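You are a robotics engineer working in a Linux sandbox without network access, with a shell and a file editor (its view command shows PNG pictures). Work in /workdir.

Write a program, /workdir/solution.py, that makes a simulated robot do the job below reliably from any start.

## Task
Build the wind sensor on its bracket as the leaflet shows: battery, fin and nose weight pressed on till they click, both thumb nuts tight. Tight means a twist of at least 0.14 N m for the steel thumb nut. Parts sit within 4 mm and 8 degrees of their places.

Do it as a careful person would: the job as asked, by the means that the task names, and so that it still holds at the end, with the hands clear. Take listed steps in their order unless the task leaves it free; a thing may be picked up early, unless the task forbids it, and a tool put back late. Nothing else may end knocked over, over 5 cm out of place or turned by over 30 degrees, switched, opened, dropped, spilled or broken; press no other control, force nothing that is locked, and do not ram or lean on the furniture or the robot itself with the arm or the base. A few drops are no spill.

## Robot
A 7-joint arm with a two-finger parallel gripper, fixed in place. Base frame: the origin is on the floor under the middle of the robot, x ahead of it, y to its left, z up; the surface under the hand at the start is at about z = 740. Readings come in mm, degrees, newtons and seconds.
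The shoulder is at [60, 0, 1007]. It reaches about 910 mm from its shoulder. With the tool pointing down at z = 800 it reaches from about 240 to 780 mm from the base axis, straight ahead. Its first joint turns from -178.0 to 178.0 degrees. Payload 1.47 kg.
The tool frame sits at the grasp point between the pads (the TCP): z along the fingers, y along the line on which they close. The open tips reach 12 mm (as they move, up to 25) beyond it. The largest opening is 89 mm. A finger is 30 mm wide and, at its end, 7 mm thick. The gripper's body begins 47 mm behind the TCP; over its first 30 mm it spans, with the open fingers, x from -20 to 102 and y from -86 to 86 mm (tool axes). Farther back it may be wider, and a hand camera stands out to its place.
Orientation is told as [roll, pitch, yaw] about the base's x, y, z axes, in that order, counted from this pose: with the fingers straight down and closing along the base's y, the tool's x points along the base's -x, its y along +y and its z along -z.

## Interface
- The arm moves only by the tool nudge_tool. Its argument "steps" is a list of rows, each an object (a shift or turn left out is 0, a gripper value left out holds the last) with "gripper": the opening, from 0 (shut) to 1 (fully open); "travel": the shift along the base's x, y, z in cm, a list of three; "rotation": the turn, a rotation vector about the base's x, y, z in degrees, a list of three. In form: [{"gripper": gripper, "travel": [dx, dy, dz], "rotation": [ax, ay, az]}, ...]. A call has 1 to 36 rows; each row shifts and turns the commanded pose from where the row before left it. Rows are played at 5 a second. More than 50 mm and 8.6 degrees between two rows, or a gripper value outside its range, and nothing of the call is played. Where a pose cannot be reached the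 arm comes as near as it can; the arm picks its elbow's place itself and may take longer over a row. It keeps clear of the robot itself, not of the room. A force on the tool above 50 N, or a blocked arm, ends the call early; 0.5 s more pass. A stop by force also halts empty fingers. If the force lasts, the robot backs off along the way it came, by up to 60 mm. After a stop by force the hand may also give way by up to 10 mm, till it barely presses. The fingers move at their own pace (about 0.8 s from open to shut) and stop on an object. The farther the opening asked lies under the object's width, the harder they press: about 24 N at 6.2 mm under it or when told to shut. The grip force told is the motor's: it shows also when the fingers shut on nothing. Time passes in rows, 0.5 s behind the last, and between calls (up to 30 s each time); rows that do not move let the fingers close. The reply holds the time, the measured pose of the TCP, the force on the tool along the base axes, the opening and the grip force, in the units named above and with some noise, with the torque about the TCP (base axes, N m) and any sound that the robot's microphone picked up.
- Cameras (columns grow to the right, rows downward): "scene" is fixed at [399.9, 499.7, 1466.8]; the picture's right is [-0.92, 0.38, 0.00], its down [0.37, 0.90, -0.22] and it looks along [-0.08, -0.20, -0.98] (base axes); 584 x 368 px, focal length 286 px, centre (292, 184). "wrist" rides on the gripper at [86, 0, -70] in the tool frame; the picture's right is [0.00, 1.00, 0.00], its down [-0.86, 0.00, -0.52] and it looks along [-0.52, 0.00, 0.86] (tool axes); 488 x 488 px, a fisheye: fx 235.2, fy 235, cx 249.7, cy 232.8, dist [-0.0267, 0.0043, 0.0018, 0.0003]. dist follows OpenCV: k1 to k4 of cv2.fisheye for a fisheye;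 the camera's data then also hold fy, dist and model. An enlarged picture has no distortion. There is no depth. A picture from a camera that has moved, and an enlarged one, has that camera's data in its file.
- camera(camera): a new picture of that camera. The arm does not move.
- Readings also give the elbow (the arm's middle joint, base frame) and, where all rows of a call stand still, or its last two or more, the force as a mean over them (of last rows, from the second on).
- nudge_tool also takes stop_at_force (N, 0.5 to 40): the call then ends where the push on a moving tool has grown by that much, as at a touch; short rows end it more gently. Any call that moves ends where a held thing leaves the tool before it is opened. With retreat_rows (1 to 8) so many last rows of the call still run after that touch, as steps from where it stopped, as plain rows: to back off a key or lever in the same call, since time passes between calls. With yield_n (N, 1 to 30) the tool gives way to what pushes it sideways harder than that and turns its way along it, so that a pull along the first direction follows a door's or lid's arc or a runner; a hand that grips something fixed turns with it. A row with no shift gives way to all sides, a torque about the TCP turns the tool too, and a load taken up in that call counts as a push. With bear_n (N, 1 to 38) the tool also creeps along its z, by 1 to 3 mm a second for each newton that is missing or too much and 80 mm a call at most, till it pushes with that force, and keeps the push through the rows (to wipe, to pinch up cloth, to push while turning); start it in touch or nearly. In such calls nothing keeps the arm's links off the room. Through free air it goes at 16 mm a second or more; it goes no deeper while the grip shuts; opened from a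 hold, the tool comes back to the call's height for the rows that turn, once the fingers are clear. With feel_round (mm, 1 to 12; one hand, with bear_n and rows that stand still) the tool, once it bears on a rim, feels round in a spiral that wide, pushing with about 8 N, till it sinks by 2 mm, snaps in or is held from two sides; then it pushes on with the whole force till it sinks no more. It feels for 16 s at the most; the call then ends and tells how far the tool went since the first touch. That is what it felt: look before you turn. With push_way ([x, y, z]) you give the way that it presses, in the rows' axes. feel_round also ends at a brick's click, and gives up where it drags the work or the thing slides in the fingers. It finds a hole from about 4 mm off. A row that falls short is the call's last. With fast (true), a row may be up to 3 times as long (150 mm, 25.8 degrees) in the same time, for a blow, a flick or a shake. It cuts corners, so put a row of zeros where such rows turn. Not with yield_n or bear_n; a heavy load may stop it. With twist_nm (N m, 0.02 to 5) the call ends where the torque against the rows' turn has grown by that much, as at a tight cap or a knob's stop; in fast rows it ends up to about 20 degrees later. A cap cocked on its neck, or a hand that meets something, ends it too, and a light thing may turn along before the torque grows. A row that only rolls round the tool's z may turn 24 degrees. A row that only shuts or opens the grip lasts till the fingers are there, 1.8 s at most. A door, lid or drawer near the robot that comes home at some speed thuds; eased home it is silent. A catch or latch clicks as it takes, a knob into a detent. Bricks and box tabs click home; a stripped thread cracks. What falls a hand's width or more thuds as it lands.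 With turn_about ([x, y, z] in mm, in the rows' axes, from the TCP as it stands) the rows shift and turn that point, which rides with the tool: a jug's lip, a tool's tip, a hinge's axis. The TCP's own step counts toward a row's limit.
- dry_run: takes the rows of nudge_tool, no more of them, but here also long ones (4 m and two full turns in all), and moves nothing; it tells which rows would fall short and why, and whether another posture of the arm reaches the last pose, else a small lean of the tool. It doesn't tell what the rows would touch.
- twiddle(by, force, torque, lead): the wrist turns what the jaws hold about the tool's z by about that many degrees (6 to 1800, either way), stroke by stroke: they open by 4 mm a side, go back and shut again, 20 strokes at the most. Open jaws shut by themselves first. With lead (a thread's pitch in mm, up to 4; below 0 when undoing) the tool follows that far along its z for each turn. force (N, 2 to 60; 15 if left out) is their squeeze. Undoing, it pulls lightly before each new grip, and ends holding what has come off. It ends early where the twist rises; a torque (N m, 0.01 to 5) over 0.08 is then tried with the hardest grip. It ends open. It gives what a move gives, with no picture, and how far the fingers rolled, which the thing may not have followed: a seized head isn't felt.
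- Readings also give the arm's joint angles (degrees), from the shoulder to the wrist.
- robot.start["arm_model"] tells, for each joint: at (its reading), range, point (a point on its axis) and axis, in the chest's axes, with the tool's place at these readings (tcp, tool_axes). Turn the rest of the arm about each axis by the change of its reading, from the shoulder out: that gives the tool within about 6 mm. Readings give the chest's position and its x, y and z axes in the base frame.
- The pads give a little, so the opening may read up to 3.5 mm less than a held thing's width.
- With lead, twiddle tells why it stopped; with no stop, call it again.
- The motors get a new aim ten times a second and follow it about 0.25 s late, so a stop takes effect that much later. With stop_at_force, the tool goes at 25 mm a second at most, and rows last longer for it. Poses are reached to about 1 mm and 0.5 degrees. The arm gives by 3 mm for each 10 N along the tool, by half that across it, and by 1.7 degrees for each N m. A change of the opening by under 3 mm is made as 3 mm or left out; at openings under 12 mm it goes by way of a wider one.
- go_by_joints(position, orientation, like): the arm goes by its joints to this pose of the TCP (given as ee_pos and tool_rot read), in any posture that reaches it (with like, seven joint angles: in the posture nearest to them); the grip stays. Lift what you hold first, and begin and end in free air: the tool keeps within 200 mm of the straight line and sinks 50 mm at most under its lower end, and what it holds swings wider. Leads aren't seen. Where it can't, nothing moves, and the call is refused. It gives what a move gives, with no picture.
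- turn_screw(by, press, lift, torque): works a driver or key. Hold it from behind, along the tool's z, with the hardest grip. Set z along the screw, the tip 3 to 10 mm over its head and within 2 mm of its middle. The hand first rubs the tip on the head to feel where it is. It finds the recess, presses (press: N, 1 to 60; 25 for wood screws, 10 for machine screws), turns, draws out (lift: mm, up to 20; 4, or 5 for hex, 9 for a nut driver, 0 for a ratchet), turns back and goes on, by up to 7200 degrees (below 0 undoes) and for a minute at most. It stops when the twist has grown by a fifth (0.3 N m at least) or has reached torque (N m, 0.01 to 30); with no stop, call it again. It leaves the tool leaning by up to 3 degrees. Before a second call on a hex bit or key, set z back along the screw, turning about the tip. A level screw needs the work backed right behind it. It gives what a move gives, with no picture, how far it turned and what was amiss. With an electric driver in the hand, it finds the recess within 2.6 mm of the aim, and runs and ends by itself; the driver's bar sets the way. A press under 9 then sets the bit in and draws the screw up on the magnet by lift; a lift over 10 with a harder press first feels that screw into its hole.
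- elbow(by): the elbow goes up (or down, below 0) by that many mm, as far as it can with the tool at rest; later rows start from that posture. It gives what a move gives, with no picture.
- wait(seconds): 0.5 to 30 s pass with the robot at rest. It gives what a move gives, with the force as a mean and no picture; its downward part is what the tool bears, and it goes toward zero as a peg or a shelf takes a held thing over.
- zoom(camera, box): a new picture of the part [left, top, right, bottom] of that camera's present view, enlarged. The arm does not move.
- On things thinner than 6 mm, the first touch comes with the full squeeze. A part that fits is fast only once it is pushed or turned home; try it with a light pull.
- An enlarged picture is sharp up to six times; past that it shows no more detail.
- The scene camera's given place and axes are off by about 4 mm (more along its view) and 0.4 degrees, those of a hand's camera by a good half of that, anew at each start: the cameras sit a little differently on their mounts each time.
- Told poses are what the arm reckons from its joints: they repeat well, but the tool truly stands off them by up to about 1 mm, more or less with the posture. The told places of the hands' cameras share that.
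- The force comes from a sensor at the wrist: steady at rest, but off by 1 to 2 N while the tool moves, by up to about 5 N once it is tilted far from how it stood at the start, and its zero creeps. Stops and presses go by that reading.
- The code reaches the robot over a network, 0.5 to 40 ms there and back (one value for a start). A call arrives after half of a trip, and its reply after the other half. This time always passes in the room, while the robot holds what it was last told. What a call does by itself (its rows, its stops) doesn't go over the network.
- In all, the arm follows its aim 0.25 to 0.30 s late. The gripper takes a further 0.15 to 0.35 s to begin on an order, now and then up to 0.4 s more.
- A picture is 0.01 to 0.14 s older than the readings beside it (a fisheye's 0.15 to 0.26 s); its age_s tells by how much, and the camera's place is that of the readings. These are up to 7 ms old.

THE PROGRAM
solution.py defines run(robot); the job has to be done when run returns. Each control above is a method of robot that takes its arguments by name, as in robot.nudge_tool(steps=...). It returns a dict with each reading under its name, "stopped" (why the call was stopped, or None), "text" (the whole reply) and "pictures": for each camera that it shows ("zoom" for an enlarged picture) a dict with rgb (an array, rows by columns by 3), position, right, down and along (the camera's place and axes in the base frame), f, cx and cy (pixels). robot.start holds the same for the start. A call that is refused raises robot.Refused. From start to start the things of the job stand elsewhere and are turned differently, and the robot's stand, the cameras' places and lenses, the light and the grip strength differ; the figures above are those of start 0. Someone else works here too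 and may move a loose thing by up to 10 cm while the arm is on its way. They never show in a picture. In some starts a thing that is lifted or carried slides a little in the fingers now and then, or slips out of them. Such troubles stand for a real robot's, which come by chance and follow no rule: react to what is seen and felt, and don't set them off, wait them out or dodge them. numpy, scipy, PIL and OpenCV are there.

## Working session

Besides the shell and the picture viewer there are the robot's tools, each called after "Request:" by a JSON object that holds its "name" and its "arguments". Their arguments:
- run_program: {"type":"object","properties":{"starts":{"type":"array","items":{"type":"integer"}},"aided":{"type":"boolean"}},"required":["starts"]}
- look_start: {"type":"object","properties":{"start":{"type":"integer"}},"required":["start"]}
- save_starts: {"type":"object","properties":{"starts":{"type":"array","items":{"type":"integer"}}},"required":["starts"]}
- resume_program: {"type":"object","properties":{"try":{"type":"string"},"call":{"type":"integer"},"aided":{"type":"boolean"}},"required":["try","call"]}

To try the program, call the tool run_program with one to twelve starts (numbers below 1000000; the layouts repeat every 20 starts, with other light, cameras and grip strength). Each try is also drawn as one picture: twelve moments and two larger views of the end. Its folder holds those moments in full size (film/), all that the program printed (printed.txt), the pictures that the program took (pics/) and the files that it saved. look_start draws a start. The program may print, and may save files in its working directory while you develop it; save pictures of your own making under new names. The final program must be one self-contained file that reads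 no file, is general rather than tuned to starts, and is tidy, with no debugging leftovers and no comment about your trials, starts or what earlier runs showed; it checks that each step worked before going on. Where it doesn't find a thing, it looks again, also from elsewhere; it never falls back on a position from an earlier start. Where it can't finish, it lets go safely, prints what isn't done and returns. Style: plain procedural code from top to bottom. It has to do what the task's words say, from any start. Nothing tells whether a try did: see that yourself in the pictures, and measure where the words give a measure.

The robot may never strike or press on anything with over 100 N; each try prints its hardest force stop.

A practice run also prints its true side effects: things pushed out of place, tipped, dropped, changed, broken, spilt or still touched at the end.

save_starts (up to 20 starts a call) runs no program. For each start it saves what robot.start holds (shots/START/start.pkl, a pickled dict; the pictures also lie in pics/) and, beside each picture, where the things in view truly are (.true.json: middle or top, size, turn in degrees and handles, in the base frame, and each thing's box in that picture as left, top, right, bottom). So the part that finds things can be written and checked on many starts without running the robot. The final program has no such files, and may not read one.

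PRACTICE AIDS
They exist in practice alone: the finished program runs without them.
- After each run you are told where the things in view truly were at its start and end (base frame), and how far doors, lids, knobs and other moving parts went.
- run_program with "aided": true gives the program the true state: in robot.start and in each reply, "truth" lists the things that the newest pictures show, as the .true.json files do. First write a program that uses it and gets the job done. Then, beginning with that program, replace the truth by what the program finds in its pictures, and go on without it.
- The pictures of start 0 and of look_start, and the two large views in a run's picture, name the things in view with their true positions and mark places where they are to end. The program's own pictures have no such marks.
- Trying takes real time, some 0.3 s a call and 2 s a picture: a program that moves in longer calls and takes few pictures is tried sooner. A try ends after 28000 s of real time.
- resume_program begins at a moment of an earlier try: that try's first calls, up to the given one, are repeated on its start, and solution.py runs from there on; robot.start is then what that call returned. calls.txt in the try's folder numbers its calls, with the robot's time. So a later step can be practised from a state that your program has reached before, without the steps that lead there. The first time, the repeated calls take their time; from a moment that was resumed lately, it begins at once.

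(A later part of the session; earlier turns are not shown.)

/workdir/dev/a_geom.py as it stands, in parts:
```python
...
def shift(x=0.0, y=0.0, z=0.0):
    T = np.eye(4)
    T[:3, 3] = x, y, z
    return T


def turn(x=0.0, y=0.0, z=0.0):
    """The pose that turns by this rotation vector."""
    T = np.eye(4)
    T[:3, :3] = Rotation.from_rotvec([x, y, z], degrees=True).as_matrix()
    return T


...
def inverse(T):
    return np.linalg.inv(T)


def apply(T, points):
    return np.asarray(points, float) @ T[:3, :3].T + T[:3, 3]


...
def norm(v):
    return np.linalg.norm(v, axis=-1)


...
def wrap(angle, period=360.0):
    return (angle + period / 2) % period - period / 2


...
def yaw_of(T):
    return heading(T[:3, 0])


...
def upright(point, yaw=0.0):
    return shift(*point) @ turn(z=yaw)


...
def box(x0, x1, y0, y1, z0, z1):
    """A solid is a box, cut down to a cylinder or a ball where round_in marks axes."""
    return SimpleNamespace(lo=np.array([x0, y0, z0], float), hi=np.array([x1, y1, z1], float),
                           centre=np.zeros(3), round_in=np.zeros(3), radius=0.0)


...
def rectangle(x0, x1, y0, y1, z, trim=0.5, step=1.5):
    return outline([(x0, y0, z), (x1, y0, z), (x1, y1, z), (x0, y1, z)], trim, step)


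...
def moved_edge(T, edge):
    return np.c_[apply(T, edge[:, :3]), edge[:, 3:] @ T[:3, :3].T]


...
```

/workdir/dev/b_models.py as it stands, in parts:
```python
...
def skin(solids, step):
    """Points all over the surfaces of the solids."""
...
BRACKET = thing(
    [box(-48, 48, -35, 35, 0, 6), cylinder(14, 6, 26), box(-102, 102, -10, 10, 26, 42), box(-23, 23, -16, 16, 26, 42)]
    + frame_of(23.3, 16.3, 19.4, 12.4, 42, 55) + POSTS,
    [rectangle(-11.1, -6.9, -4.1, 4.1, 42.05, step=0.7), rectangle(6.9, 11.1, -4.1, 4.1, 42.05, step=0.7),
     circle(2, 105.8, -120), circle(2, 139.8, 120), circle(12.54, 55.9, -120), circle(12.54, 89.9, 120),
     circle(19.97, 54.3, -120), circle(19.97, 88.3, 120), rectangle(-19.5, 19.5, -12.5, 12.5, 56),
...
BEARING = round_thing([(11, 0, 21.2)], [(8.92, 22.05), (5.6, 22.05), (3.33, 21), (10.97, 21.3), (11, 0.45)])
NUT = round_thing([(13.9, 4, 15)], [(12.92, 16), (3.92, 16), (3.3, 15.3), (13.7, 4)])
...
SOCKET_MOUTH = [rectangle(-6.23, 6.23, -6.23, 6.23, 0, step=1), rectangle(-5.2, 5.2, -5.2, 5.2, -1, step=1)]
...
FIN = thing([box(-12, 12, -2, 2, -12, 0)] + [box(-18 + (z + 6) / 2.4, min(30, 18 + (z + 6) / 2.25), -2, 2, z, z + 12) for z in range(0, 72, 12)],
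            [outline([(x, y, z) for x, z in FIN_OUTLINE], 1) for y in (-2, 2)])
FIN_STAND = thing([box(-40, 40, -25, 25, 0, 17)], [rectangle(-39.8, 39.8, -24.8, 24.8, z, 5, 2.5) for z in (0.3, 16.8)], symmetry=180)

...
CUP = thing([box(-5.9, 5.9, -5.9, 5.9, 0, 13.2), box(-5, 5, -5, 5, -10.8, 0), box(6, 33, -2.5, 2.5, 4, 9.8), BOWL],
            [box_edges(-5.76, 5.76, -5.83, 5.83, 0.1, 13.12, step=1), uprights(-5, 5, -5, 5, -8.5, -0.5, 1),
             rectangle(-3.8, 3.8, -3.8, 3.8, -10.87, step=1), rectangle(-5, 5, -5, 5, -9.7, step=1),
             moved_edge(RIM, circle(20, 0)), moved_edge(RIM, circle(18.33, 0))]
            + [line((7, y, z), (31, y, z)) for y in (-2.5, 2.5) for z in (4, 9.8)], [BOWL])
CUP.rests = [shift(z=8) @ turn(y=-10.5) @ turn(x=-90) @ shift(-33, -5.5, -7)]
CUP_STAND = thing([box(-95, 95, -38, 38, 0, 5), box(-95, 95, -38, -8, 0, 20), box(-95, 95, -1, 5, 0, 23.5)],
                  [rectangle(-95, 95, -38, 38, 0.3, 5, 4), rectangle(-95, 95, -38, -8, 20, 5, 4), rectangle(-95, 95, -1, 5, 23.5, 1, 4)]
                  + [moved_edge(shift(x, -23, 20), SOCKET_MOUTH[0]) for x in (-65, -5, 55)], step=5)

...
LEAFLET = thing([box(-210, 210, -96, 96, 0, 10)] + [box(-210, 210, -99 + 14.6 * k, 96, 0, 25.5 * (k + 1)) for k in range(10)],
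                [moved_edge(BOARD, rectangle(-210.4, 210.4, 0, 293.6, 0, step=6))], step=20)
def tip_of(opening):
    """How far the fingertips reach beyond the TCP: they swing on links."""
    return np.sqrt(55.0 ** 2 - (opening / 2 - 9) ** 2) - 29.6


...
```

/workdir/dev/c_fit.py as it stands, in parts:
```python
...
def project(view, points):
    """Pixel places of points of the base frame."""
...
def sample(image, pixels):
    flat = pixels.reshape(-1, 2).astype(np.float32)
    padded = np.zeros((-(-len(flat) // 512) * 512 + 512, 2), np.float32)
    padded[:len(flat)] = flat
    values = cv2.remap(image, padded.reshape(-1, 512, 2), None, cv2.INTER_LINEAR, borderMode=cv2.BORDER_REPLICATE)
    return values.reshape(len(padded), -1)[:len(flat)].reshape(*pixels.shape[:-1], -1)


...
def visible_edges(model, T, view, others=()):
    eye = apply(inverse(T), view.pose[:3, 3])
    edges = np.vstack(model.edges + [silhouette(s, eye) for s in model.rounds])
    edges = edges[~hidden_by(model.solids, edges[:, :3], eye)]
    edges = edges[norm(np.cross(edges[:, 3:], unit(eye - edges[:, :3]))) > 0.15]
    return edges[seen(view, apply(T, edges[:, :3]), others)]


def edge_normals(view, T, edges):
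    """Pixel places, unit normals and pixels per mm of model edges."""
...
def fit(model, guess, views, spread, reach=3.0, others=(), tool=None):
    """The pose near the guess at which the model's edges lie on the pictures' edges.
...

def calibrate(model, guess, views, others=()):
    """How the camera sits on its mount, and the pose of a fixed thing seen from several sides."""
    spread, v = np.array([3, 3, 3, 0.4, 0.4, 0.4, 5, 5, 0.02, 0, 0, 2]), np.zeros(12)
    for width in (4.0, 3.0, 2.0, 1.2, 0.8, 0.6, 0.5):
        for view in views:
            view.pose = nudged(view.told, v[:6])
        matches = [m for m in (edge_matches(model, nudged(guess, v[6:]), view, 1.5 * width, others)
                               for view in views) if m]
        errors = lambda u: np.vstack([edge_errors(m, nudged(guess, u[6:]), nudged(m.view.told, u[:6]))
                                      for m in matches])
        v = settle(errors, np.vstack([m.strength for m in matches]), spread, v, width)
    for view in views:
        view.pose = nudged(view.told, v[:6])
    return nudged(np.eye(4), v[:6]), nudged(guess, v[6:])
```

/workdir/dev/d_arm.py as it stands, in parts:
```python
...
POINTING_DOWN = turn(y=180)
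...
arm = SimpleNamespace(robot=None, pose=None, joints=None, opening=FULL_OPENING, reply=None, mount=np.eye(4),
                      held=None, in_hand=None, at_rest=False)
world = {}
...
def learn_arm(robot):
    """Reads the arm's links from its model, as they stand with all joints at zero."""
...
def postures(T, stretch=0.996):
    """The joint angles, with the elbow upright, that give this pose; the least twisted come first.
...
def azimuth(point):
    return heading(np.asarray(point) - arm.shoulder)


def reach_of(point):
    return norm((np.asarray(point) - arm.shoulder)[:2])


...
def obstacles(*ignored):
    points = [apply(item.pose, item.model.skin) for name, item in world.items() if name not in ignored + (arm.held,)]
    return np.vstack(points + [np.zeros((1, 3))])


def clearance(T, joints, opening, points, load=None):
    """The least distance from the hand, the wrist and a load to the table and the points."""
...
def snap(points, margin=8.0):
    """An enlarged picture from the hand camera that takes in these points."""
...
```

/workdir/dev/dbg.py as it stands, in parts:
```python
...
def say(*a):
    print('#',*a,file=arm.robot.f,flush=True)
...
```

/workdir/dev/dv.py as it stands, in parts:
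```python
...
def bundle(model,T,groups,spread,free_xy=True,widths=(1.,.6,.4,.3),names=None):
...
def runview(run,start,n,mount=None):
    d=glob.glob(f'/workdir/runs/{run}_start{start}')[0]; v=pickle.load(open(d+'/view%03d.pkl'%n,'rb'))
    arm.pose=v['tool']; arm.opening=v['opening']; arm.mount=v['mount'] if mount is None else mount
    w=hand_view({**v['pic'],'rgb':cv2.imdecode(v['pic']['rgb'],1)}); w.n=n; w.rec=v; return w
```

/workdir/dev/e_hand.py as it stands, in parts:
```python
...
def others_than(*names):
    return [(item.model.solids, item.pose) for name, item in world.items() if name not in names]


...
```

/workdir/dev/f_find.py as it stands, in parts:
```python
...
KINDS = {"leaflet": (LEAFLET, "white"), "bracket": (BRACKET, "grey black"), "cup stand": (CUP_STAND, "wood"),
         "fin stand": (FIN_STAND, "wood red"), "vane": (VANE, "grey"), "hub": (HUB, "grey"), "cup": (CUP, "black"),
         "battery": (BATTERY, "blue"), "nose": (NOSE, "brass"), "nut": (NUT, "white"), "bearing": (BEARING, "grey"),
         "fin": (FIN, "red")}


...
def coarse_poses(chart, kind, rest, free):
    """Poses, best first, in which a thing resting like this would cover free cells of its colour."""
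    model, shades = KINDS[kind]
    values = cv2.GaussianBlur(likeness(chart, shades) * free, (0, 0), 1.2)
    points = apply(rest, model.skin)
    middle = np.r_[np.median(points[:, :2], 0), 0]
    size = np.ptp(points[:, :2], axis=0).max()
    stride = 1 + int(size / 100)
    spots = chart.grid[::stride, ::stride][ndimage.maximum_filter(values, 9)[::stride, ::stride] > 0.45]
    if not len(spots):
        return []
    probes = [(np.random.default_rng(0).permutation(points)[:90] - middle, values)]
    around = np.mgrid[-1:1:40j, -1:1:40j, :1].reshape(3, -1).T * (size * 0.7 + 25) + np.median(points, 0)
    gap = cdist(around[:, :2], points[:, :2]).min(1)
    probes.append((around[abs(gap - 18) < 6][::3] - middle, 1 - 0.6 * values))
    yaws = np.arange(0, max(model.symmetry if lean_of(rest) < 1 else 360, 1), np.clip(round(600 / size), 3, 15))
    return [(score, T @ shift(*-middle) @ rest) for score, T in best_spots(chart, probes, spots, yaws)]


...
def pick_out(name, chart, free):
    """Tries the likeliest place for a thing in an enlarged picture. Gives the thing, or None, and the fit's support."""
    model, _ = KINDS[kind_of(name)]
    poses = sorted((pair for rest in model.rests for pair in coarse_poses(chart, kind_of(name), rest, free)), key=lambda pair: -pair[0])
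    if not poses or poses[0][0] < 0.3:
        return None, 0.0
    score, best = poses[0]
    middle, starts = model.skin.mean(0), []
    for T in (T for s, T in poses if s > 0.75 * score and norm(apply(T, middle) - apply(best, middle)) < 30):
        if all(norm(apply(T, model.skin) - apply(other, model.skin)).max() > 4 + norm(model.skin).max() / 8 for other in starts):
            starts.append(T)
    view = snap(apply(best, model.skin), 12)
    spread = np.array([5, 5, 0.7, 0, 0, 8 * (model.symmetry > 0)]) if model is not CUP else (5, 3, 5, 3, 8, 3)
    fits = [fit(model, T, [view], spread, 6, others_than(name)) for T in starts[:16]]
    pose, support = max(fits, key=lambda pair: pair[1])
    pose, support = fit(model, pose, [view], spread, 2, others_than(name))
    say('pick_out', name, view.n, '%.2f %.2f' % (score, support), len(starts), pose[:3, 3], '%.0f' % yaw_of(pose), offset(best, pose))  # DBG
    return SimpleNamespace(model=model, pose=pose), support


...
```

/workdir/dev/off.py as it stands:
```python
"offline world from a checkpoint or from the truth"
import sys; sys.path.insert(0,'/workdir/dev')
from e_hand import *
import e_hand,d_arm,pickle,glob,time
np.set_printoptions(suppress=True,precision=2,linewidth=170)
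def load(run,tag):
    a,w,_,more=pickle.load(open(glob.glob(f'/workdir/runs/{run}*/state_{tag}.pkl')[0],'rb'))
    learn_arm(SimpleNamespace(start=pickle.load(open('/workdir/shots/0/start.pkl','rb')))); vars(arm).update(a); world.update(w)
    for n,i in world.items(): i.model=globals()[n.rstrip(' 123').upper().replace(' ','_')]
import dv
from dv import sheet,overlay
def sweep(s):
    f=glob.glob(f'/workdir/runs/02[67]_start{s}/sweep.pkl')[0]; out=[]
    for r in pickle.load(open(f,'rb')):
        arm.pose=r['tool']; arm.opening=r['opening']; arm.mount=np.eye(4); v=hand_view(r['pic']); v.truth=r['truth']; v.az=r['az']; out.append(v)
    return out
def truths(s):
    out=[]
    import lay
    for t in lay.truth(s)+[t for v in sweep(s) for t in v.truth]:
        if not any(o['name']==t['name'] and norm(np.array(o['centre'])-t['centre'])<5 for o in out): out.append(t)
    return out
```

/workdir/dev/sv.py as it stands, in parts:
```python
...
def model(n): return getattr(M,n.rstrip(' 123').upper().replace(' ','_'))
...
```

View /workdir/pics/m2.png

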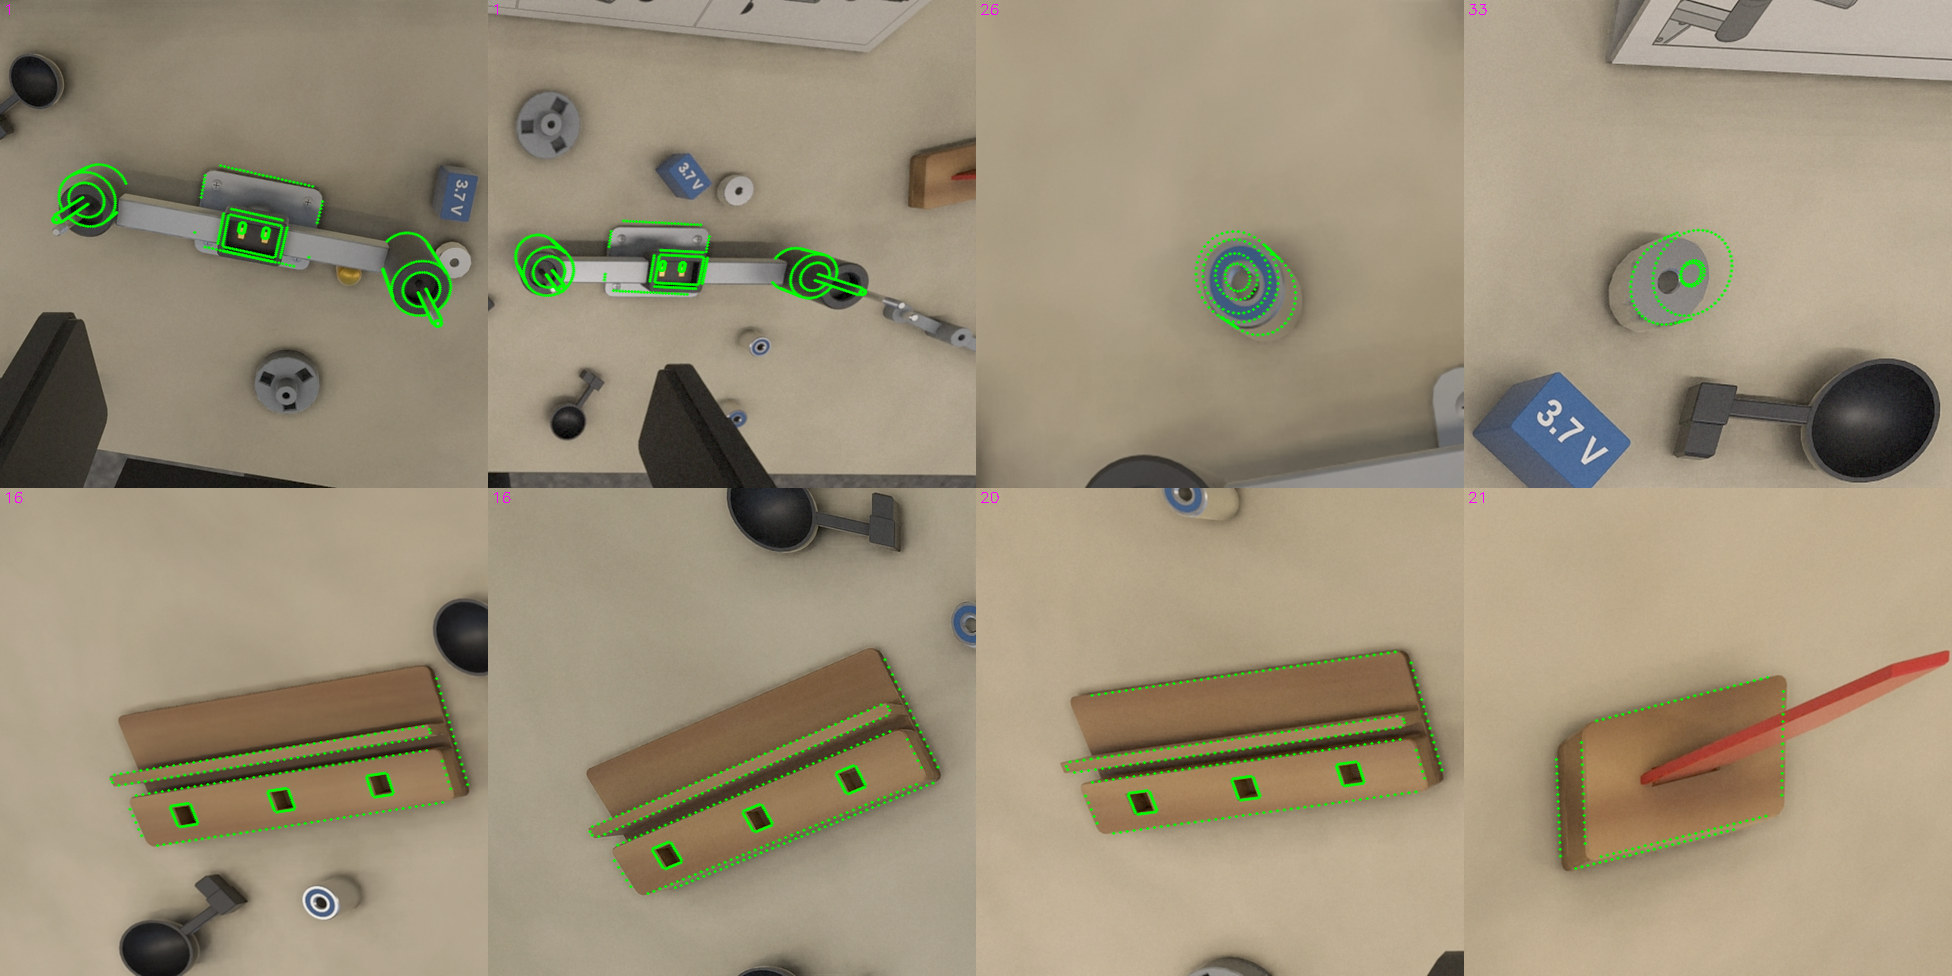

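```bash
cd /workdir/dev; python3 - <<'E'
s=open('c_fit.py').read()
s=s.replace('''def calibrate(model''','''def slide(model, T, view, reach, others=()):
    """Tries all level shifts of a pose within reach; gives the best score of its edges and that pose."""
    edges = visible_edges(model, T, view, others)
    if len(edges) < 12:
        return 0.0, T
    edges = edges[::1 + len(edges) // 160]
    pixels, normal, scale = edge_normals(view, T, edges)
    slopes = np.stack([project(view, apply(T, edges[:, :3]) + way) - pixels for way in np.eye(3)[:2]], -1)
    steps = np.arange(-reach, reach + 0.1, 1.25)
    shifts = np.array(list(itertools.product(steps, steps)))
    spots, across = pixels + (slopes @ shifts.T).transpose(2, 0, 1), normal * np.maximum(scale, 1.3)[:, None]
    step = norm(sample(view.tone, spots + across) - sample(view.tone, spots - across))
    score = (step / (step + 0.8)).mean(1)
    return score.max(), shift(*shifts[score.argmax()]) @ T


def search(model, guesses, view, spread, reach, others=()):
    """Like fit, but from many rough guesses, each of which may be off by reach."""
    slid = sorted((slide(model, T, view, reach, others) for T in guesses), key=lambda pair: -pair[0])
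    starts = []
    for _, T in slid:
        if len(starts) < 4 and all(norm(apply(T, model.skin) - apply(other, model.skin)).max() > 4 for other in starts):
            starts.append(T)
    return max((fit(model, T, [view], spread, 2.5, others) for T in starts), key=lambda pair: pair[1])


def calibrate(model''')
open('c_fit.py','w').write(s)
s=open('f_find.py').read()
a=s.index("    middle, starts = model.skin.mean(0), []"); b=s.index("    say('pick_out'")
s=s[:a]+'''    middle = model.skin.mean(0)
    guesses = [T for s, T in poses if s > 0.75 * score and norm(apply(T, middle) - apply(best, middle)) < 30]
    view = snap(apply(best, model.skin), 12)
    spread = np.array([2, 2, 0.7, 0, 0, 4 * (model.symmetry > 0)]) if model is not CUP else (3, 3, 3, 3, 4, 3)
    if model is BRACKET: spread = (2, 2, 3, 0.5, 0.5, 2)
    pose, support = search(model, guesses[:60], view, spread, 10, others_than(name))
'''+s[b:]
s=s.replace("len(starts)","len(guesses)").replace("np.clip(round(600 / size), 3, 15)","np.clip(round(400 / size), 2, 10)")
s=s.replace('''"fin stand": (FIN_STAND, "wood red"), "vane"''','''"fin": (FIN, "red"), "fin stand": (FIN_STAND, "wood"), "vane"''').replace(''',
         "fin": (FIN, "red")}''','}')
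open('f_find.py','w').write(s)
s=open('b_models.py').read()
s=s.replace("[rectangle(-95, 95, -38, 38, 0.3, 5, 4), ","[rectangle(-95, 95, -38, 38, 0.3, 5, 4), rectangle(-95, 95, -38, 38, 5.1, 5, 4), ")
s=s.replace("FIN_STAND = thing","FIN.rests = [shift(z=17)]\nFIN_STAND = thing")
open('b_models.py','w').write(s)
E
cat > t27.py <<'E'
from off import *
from dv import runview
from f_find import *
learn_arm(SimpleNamespace(start=pickle.load(open('/workdir/shots/0/start.pkl','rb'))))
for s,n,M,p,y in ((1,1,BRACKET,(474.6,118.8,740),-92),(4,1,BRACKET,(528.8,-179.3,740),88),(15,1,BRACKET,(602,269,740),-46),(11,1,BRACKET,(131,522,740),0),(0,26,BEARING,(509,457.2,740),0),(7,33,NUT,(638,365.4,740),0)):
    v=runview('028',s,n); t=time.time()
    for f in (0,180) if M is BRACKET else (0,):
        G=[upright(p,y+f+d) for d in ((-4,-2,0,2,4) if M is BRACKET else (0,))]
        T,sup=search(M,G,v,(2,2,3,.5,.5,2) if M is BRACKET else (2,2,.7,0,0,0),10); print(s,T[:3,3],'%.1f %.2f'%(yaw_of(T),sup),'%.2f'%max(slide(M,g,v,10)[0] for g in G),'%.2fs'%(time.time()-t))
G=[]
for s,n,p,y in((0,16,(286.07,570.94,741.8),-45),(10,16,(429.1,500.5,740.5),-45),(11,20,(-203.6,506.8,745),0),(7,16,(360.15,429.2,737.5),-45),(9,32,(365,431.6,737),-46),(15,21,(392.7,568.3,740),-69)):
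    v=runview('028',s,n); T,sup=search(CUP_STAND,[upright(p,y+d) for d in(-2,0,2)],v,(2,2,.5,0,0,2),8); print(s,T[:3,3],sup)
    v.pose=inverse(T)@v.pose; v.blockers=[]; G.append([v])
dv.bundle(CUP_STAND,np.eye(4),G,(1,1,.3,0,0,.5),widths=(2,1.5,1,.6))
E
python3 t27.py
```

```text
1 [471.18 118.43 738.09] -89.8 0.71 0.71 0.17s
1 [471.56 118.43 739.8 ] 90.2 0.42 0.49 0.34s
4 [ 523.46 -181.38  735.08] 90.2 0.51 0.59 0.17s
4 [ 523.66 -180.71  735.97] -89.8 0.73 0.72 0.34s
15 [601.61 278.37 738.09] -44.8 0.61 0.66 0.17s
15 [602.17 277.66 738.98] 134.5 0.42 0.51 0.33s
11 [130.42 522.24 744.79] -0.0 0.72 0.73 0.17s
11 [130.63 522.27 744.56] 180.0 0.55 0.63 0.34s
0 [508.71 454.84 740.19] 0.0 0.96 0.66 0.01s
7 [630.84 367.9  740.06] 0.0 0.89 0.72 0.01s
0 [286.39 570.63 741.64] 0.66346157
10 [429.32 500.07 740.35] 0.58928573
11 [-201.15  507.13  744.87] 0.71086955
7 [359.42 429.95 737.42] 0.63461536
9 [364.09 432.66 736.64] 0.6451235
15 [389.16 577.48 740.23] 0.5128823
group 16 [0.55 0.02 0.   0.   0.   0.08]
group 16 [ 0.33 -0.26 -0.33  0.    0.   -0.03]
group 20 [ 0.76  0.25  0.21  0.    0.   -0.06]
group 16 [ 0.3  -0.07 -0.2   0.    0.    0.  ]
group 32 [ 0.46  0.2   0.03  0.    0.   -0.12]
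group 21 [-1.68  0.03  0.23  0.    0.    0.16]
0 edge lo [-94.82 -37.92   0.59] hi [94.46 37.56  0.59] d [-0.18 -0.18  0.29 -0.36 -0.26  0.  ] n 260 sup 0.70
1 edge lo [-96.05 -38.41   4.44] hi [94.31 38.91  4.44] d [-0.87  0.25 -0.66  0.18  0.66  0.  ] n 452 sup 0.59
2 edge lo [-94.61 -37.94  19.7 ] hi [95.03 -8.22 19.7 ] d [ 0.21 -0.08 -0.3  -0.18 -0.14  0.  ] n 600 sup 0.86
3 edge lo [-94.68  -0.98  24.54] hi [94.86  5.08 24.54] d [ 0.09  0.05  1.04 -0.23  0.03  0.  ] n 588 sup 0.88
4 edge lo [-69.77 -28.48  19.81] hi [-59.39 -17.65  19.81] d [ 0.42 -0.06 -0.19 -1.04 -0.82  0.  ] n 264 sup 0.90
5 edge lo [ -9.87 -28.4   19.82] hi [  0.57 -17.59  19.82] d [ 0.35  0.   -0.18 -1.01 -0.82  0.  ] n 264 sup 0.90
6 edge lo [ 49.89 -28.36  19.7 ] hi [ 60.43 -17.53  19.7 ] d [ 0.16  0.06 -0.3  -0.96 -0.81  0.  ] n 264 sup 0.96
```

```bash
cd /workdir/dev; python3 - <<'E'
s=open('b_models.py').read()
s=s.replace("-38, 38, 5.1, 5, 4)","-38, 38, 4.7, 5, 4)").replace("box(-95, 95, -1, 5, 0, 23.5)","box(-95, 95, -1, 5, 0, 24.5)").replace("rectangle(-95, 95, -1, 5, 23.5, 1, 4)","rectangle(-95, 95, -1, 5, 24.5, 1, 4)").replace("[moved_edge(shift(x, -23, 20), SOCKET_MOUTH[0]) for x in (-65, -5, 55)]","[rectangle(x - 5.3, x + 5.3, -28.3, -17.7, 20) for x in (-64.7, -4.7, 55.3)]").replace("rectangle(-95, 95, -38, 38, 0.3, 5, 4), ","")
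open('b_models.py','w').write(s)
E
cat >> off.py <<'E'
def truth_world(s):
    "world of a layout from the truth"
    g={**globals()}; exec(open('/workdir/dev/dbg.py').read(),g); world.clear()
    learn_arm(SimpleNamespace(start=pickle.load(open(f'/workdir/shots/{s}/start.pkl','rb'))))
    B=pickle.load(open('/workdir/dev/br.pkl','rb'))[s]; y=round(yaw_of(B)/45)*45; y=-90 if y==90 else y
    p={4:(523.7,-180.7),18:None}.get(s,B[:2,3])
    if p is None: p=B[:2,3]+[0,0]
    world['bracket']=SimpleNamespace(model=BRACKET,pose=upright((*p,740),y))
    world['leaflet']=SimpleNamespace(model=LEAFLET,pose={10:upright((671.5,275.9,740),-45)@upright((114,253,0),6),7:upright((601,206,740),-45)@upright((79,315,0),5)}.get(s,pickle.load(open('/workdir/dev/leaf.pkl','rb'))[s]))
    for t in truths(s):
        k,m,T=g['from_truth'](t)
        if k in('cup','bearing','nut'): k+=' %d'%(1+sum(n[:-2]==k for n in world))
        world[k]=SimpleNamespace(model=m,pose=T)
    world['fin stand']=SimpleNamespace(model=FIN_STAND,pose=world['fin'].pose@shift(z=-17))
E
cat > t28.py <<'E'
from off import *
for s in (5,7,8,9,10,13,14,15,17,18):
    truth_world(s); F=world['fin'].pose; az=azimuth(F[:3,3]); pts=obstacles('fin')
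    out=[]
    # flat pinch with misalignment m about the upright
    for m in (0,4,8,12,16,20):
        ok=[]
        for (x,z) in ((-3,15),(2,30),(8,45),(14,58)):
            for lean in range(-88,89,8):
                for f in (0,180):
                    for sg in (1,-1):
                        T=F@shift(x+6,0,z)@turn(z=sg*m)@POINTING_DOWN@turn(y=lean)@turn(z=f)@shift(z=-tip_of(4)+8)
                        J=postures(shift(z=15)@T) and postures(T)
                        if J and clearance(T,J[0],20,pts)>1: ok.append((J[0][3],x,z,lean,f))
        if ok: out.append(('flat',m,len(ok),np.round(max(ok)))); break
    for m in (0,5,10,15,20,25,30):
        ok=[]
        for al in range(-90,91,8):
            for f in (0,180):
                for sg in (1,-1):
                  for h in (30,36):
                    T=F@shift(h*.43,0,h)@turn(y=23)@turn(z=sg*m)@turn(x=al)@POINTING_DOWN@turn(z=90+f)@shift(z=-tip_of(33)+6+16*np.sin(np.radians(m)))
                    J=postures(shift(z=15)@T) and postures(T)
                    if J and clearance(T,J[0],45,pts)>1: ok.append((J[0][3],al,f,h))
        if ok: out.append(('edge',m,len(ok),np.round(max(ok)))); break
    print(s,round(reach_of(F[:3,3])),round(wrap(yaw_of(F)-az)),out)
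print(norm(arm.wrist).min(),norm(arm.wrist).max(),norm(arm.upper)+norm(arm.fore))
E
python3 t28.py
```

```text
5 873 -56 [('edge', 10, 2, array([35., 86.,  0., 30.]))]
7 809 -80 [('edge', 0, 36, array([72., 62.,  0., 36.]))]
8 791 -71 [('flat', 12, 16, array([ 45.,  14.,  58., -64., 180.])), ('edge', 0, 36, array([75., 62.,  0., 36.]))]
9 875 -19 [('flat', 4, 2, array([ 38.,   2.,  30., -80., 180.]))]
10 870 -69 [('edge', 0, 8, array([43., 78.,  0., 36.]))]
13 874 -35 [('flat', 8, 3, array([ 35.,   2.,  30., -72., 180.]))]
14 878 -72 [('edge', 0, 10, array([43., 86.,  0., 36.]))]
15 813 -37 [('flat', 0, 32, array([ 58.,  14.,  58., -56., 180.])), ('edge', 10, 5, array([48., 86.,  0., 30.]))]
17 865 -41 [('flat', 8, 2, array([ 34.,   8.,  45., -64., 180.])), ('edge', 25, 2, array([35., 86.,  0., 30.]))]
18 829 -54 [('flat', 8, 9, array([ 43.,   8.,  45., -64., 180.])), ('edge', 0, 8, array([45., 70.,  0., 30.]))]
258.3298187263123 258.3298187263124 648.7357068134743
```

```bash
cd /workdir/runs; sed -n 1,22p 009_start0/printed.txt | cut -c1-170 | grep -v measure; echo; head -22 024_start0/printed.txt | cut -c1-170; grep -h -o "'heard': '[^']*'" 0*/log.txt | sort | uniq -c; grep -h -o "'stopped': '[^']*" 0*/log.txt | cut -c1-60 | sort | uniq -c | sort -rn | head
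```

```text
[20] checkpoint a
[24] clear 4.818988217446763
[29] left 0.3866434193764142
[31] width 21.9
[34] in hand [ 0.95  0.01 -0.7   0.36 -0.86  0.44]
[43] [ 0.55 -0.53 58.59  0.04 -0.12  0.29]
[44] [ 0.56  0.17 50.79  0.04 -0.12  0.29] [-0.2, 0.2, 0.7]
[45] [ 0.56  0.17 50.59  0.04 -0.12 -0.21] [0.0, 0.2, 0.6]
[46] [ 0.55  0.17 50.49 -0.06 -0.02 -0.2 ] [-0.2, 0.0, 0.7]
[47] [ 0.77  0.3  47.99 -0.06 -0.12 -0.3 ] [-2.7, -2.8, 9.4]
[48] [ 0.51  0.24 42.89  0.03 -0.32 -0.31] [-6.8, -5.5, 17.9]
[49] [ 0.52  0.31 42.59  0.03 -0.42 -0.31] [-10.4, -7.9, 25.4]
[55] [-0.84 -0.04 43.94 -0.1   0.09 -0.67]
[56] truth sensor battery [-0.42 -0.5  58.57] yaw -0.5478382882442077 tilt 0 [782.0, 814.0]
[56] checkpoint b

[395] 7.158132277666329 5.2
[400] measure nose [0] [ 0.18 -0.05  0.01  0.    0.   -0.  ] support 0.46 0.0
[406] measure nose [1] [ 0.03  0.01  0.2  -0.9   0.44  0.  ] support 0.69 0.0
[410] measure nose [2] [ 0.09 -0.03 -0.08  0.31  0.71 -0.  ] support 0.76 0.0
[411] measure vane [3] [-0.1   0.98  0.2   0.27  0.1   0.15] support 0.92 0.0
[411] checkpoint nh
[412] [ 0.02  0.13 14.86  0.17 -0.1  -0.09]
[413] [-0.11  0.17  0.24  0.17 -0.1  -0.09] [-1.1, 0.2, -0.1] None
[414] 8 [ 1.03 -1.34 -2.97 -0.3  -0.09 -0.02] [-2.2, 0.5, 7.1] None
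[415] 14 [ 1.59 -3.48 -4.15 -0.64 -0.09  0.11] [-3.4, 0.3, 13.5] None
[416] 20 [ 2.   -5.14 -6.42 -1.05 -0.16  0.18] [-3.6, 1.2, 18.7] snap
[418] measure nose [4] [-0.    0.51  0.1  -0.11  1.41  0.  ] support 0.66 0.0
[422] measure nose [5] [-0.83  0.93  0.88 -0.43 -0.17 -0.  ] support 0.74 0.0
[423] measure vane [6] [ 2.52  1.41 -0.33  2.79 -1.74  0.07] support 0.26 0.0
[423] [ 3.05 -1.92 -5.42  1.7   0.23  0.14]
[424] truth nose weight [ 68.3    3.83 122.69] yaw 164.5 tilt 2 [852.0, 875.0]
[425] truth vane arm [153.1   -2.57 117.69] yaw -3.5 tilt 2 [840.0, 876.0]
[425] checkpoint nose
[425] 2.8644296604346193 1.6 [[ 0.99 -0.    0.14  3.17]
 [-0.   -1.   -0.    0.  ]
 [ 0.14  0.   -0.99 36.8 ]
 [ 0.    0.    0.    1.  ]]
      2 'heard': 'snap'
      1 'heard': 'thud'
      8 'stopped': 'stopped in row 10: the force on the tool changed
      5 'stopped': 'stopped in row 9: the force on the tool changed 
      4 'stopped': 'stopped in row 11: the force on the tool changed
      3 'stopped': 'stopped in row 6: the arm was blocked (hand on s
      2 'stopped': 'the twist at the wrist rose to the torque asked 
      2 'stopped': 'stopped in row 6: it sank and bears again, or is
      2 'stopped': 'stopped in row 12: the force on the tool changed
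      1 'stopped': 'stopped in row 8: the force on the tool changed 
      1 'stopped': 'stopped in row 7: the force on the tool changed 
      1 'stopped': 'stopped in row 2: the arm was blocked; the comma
```

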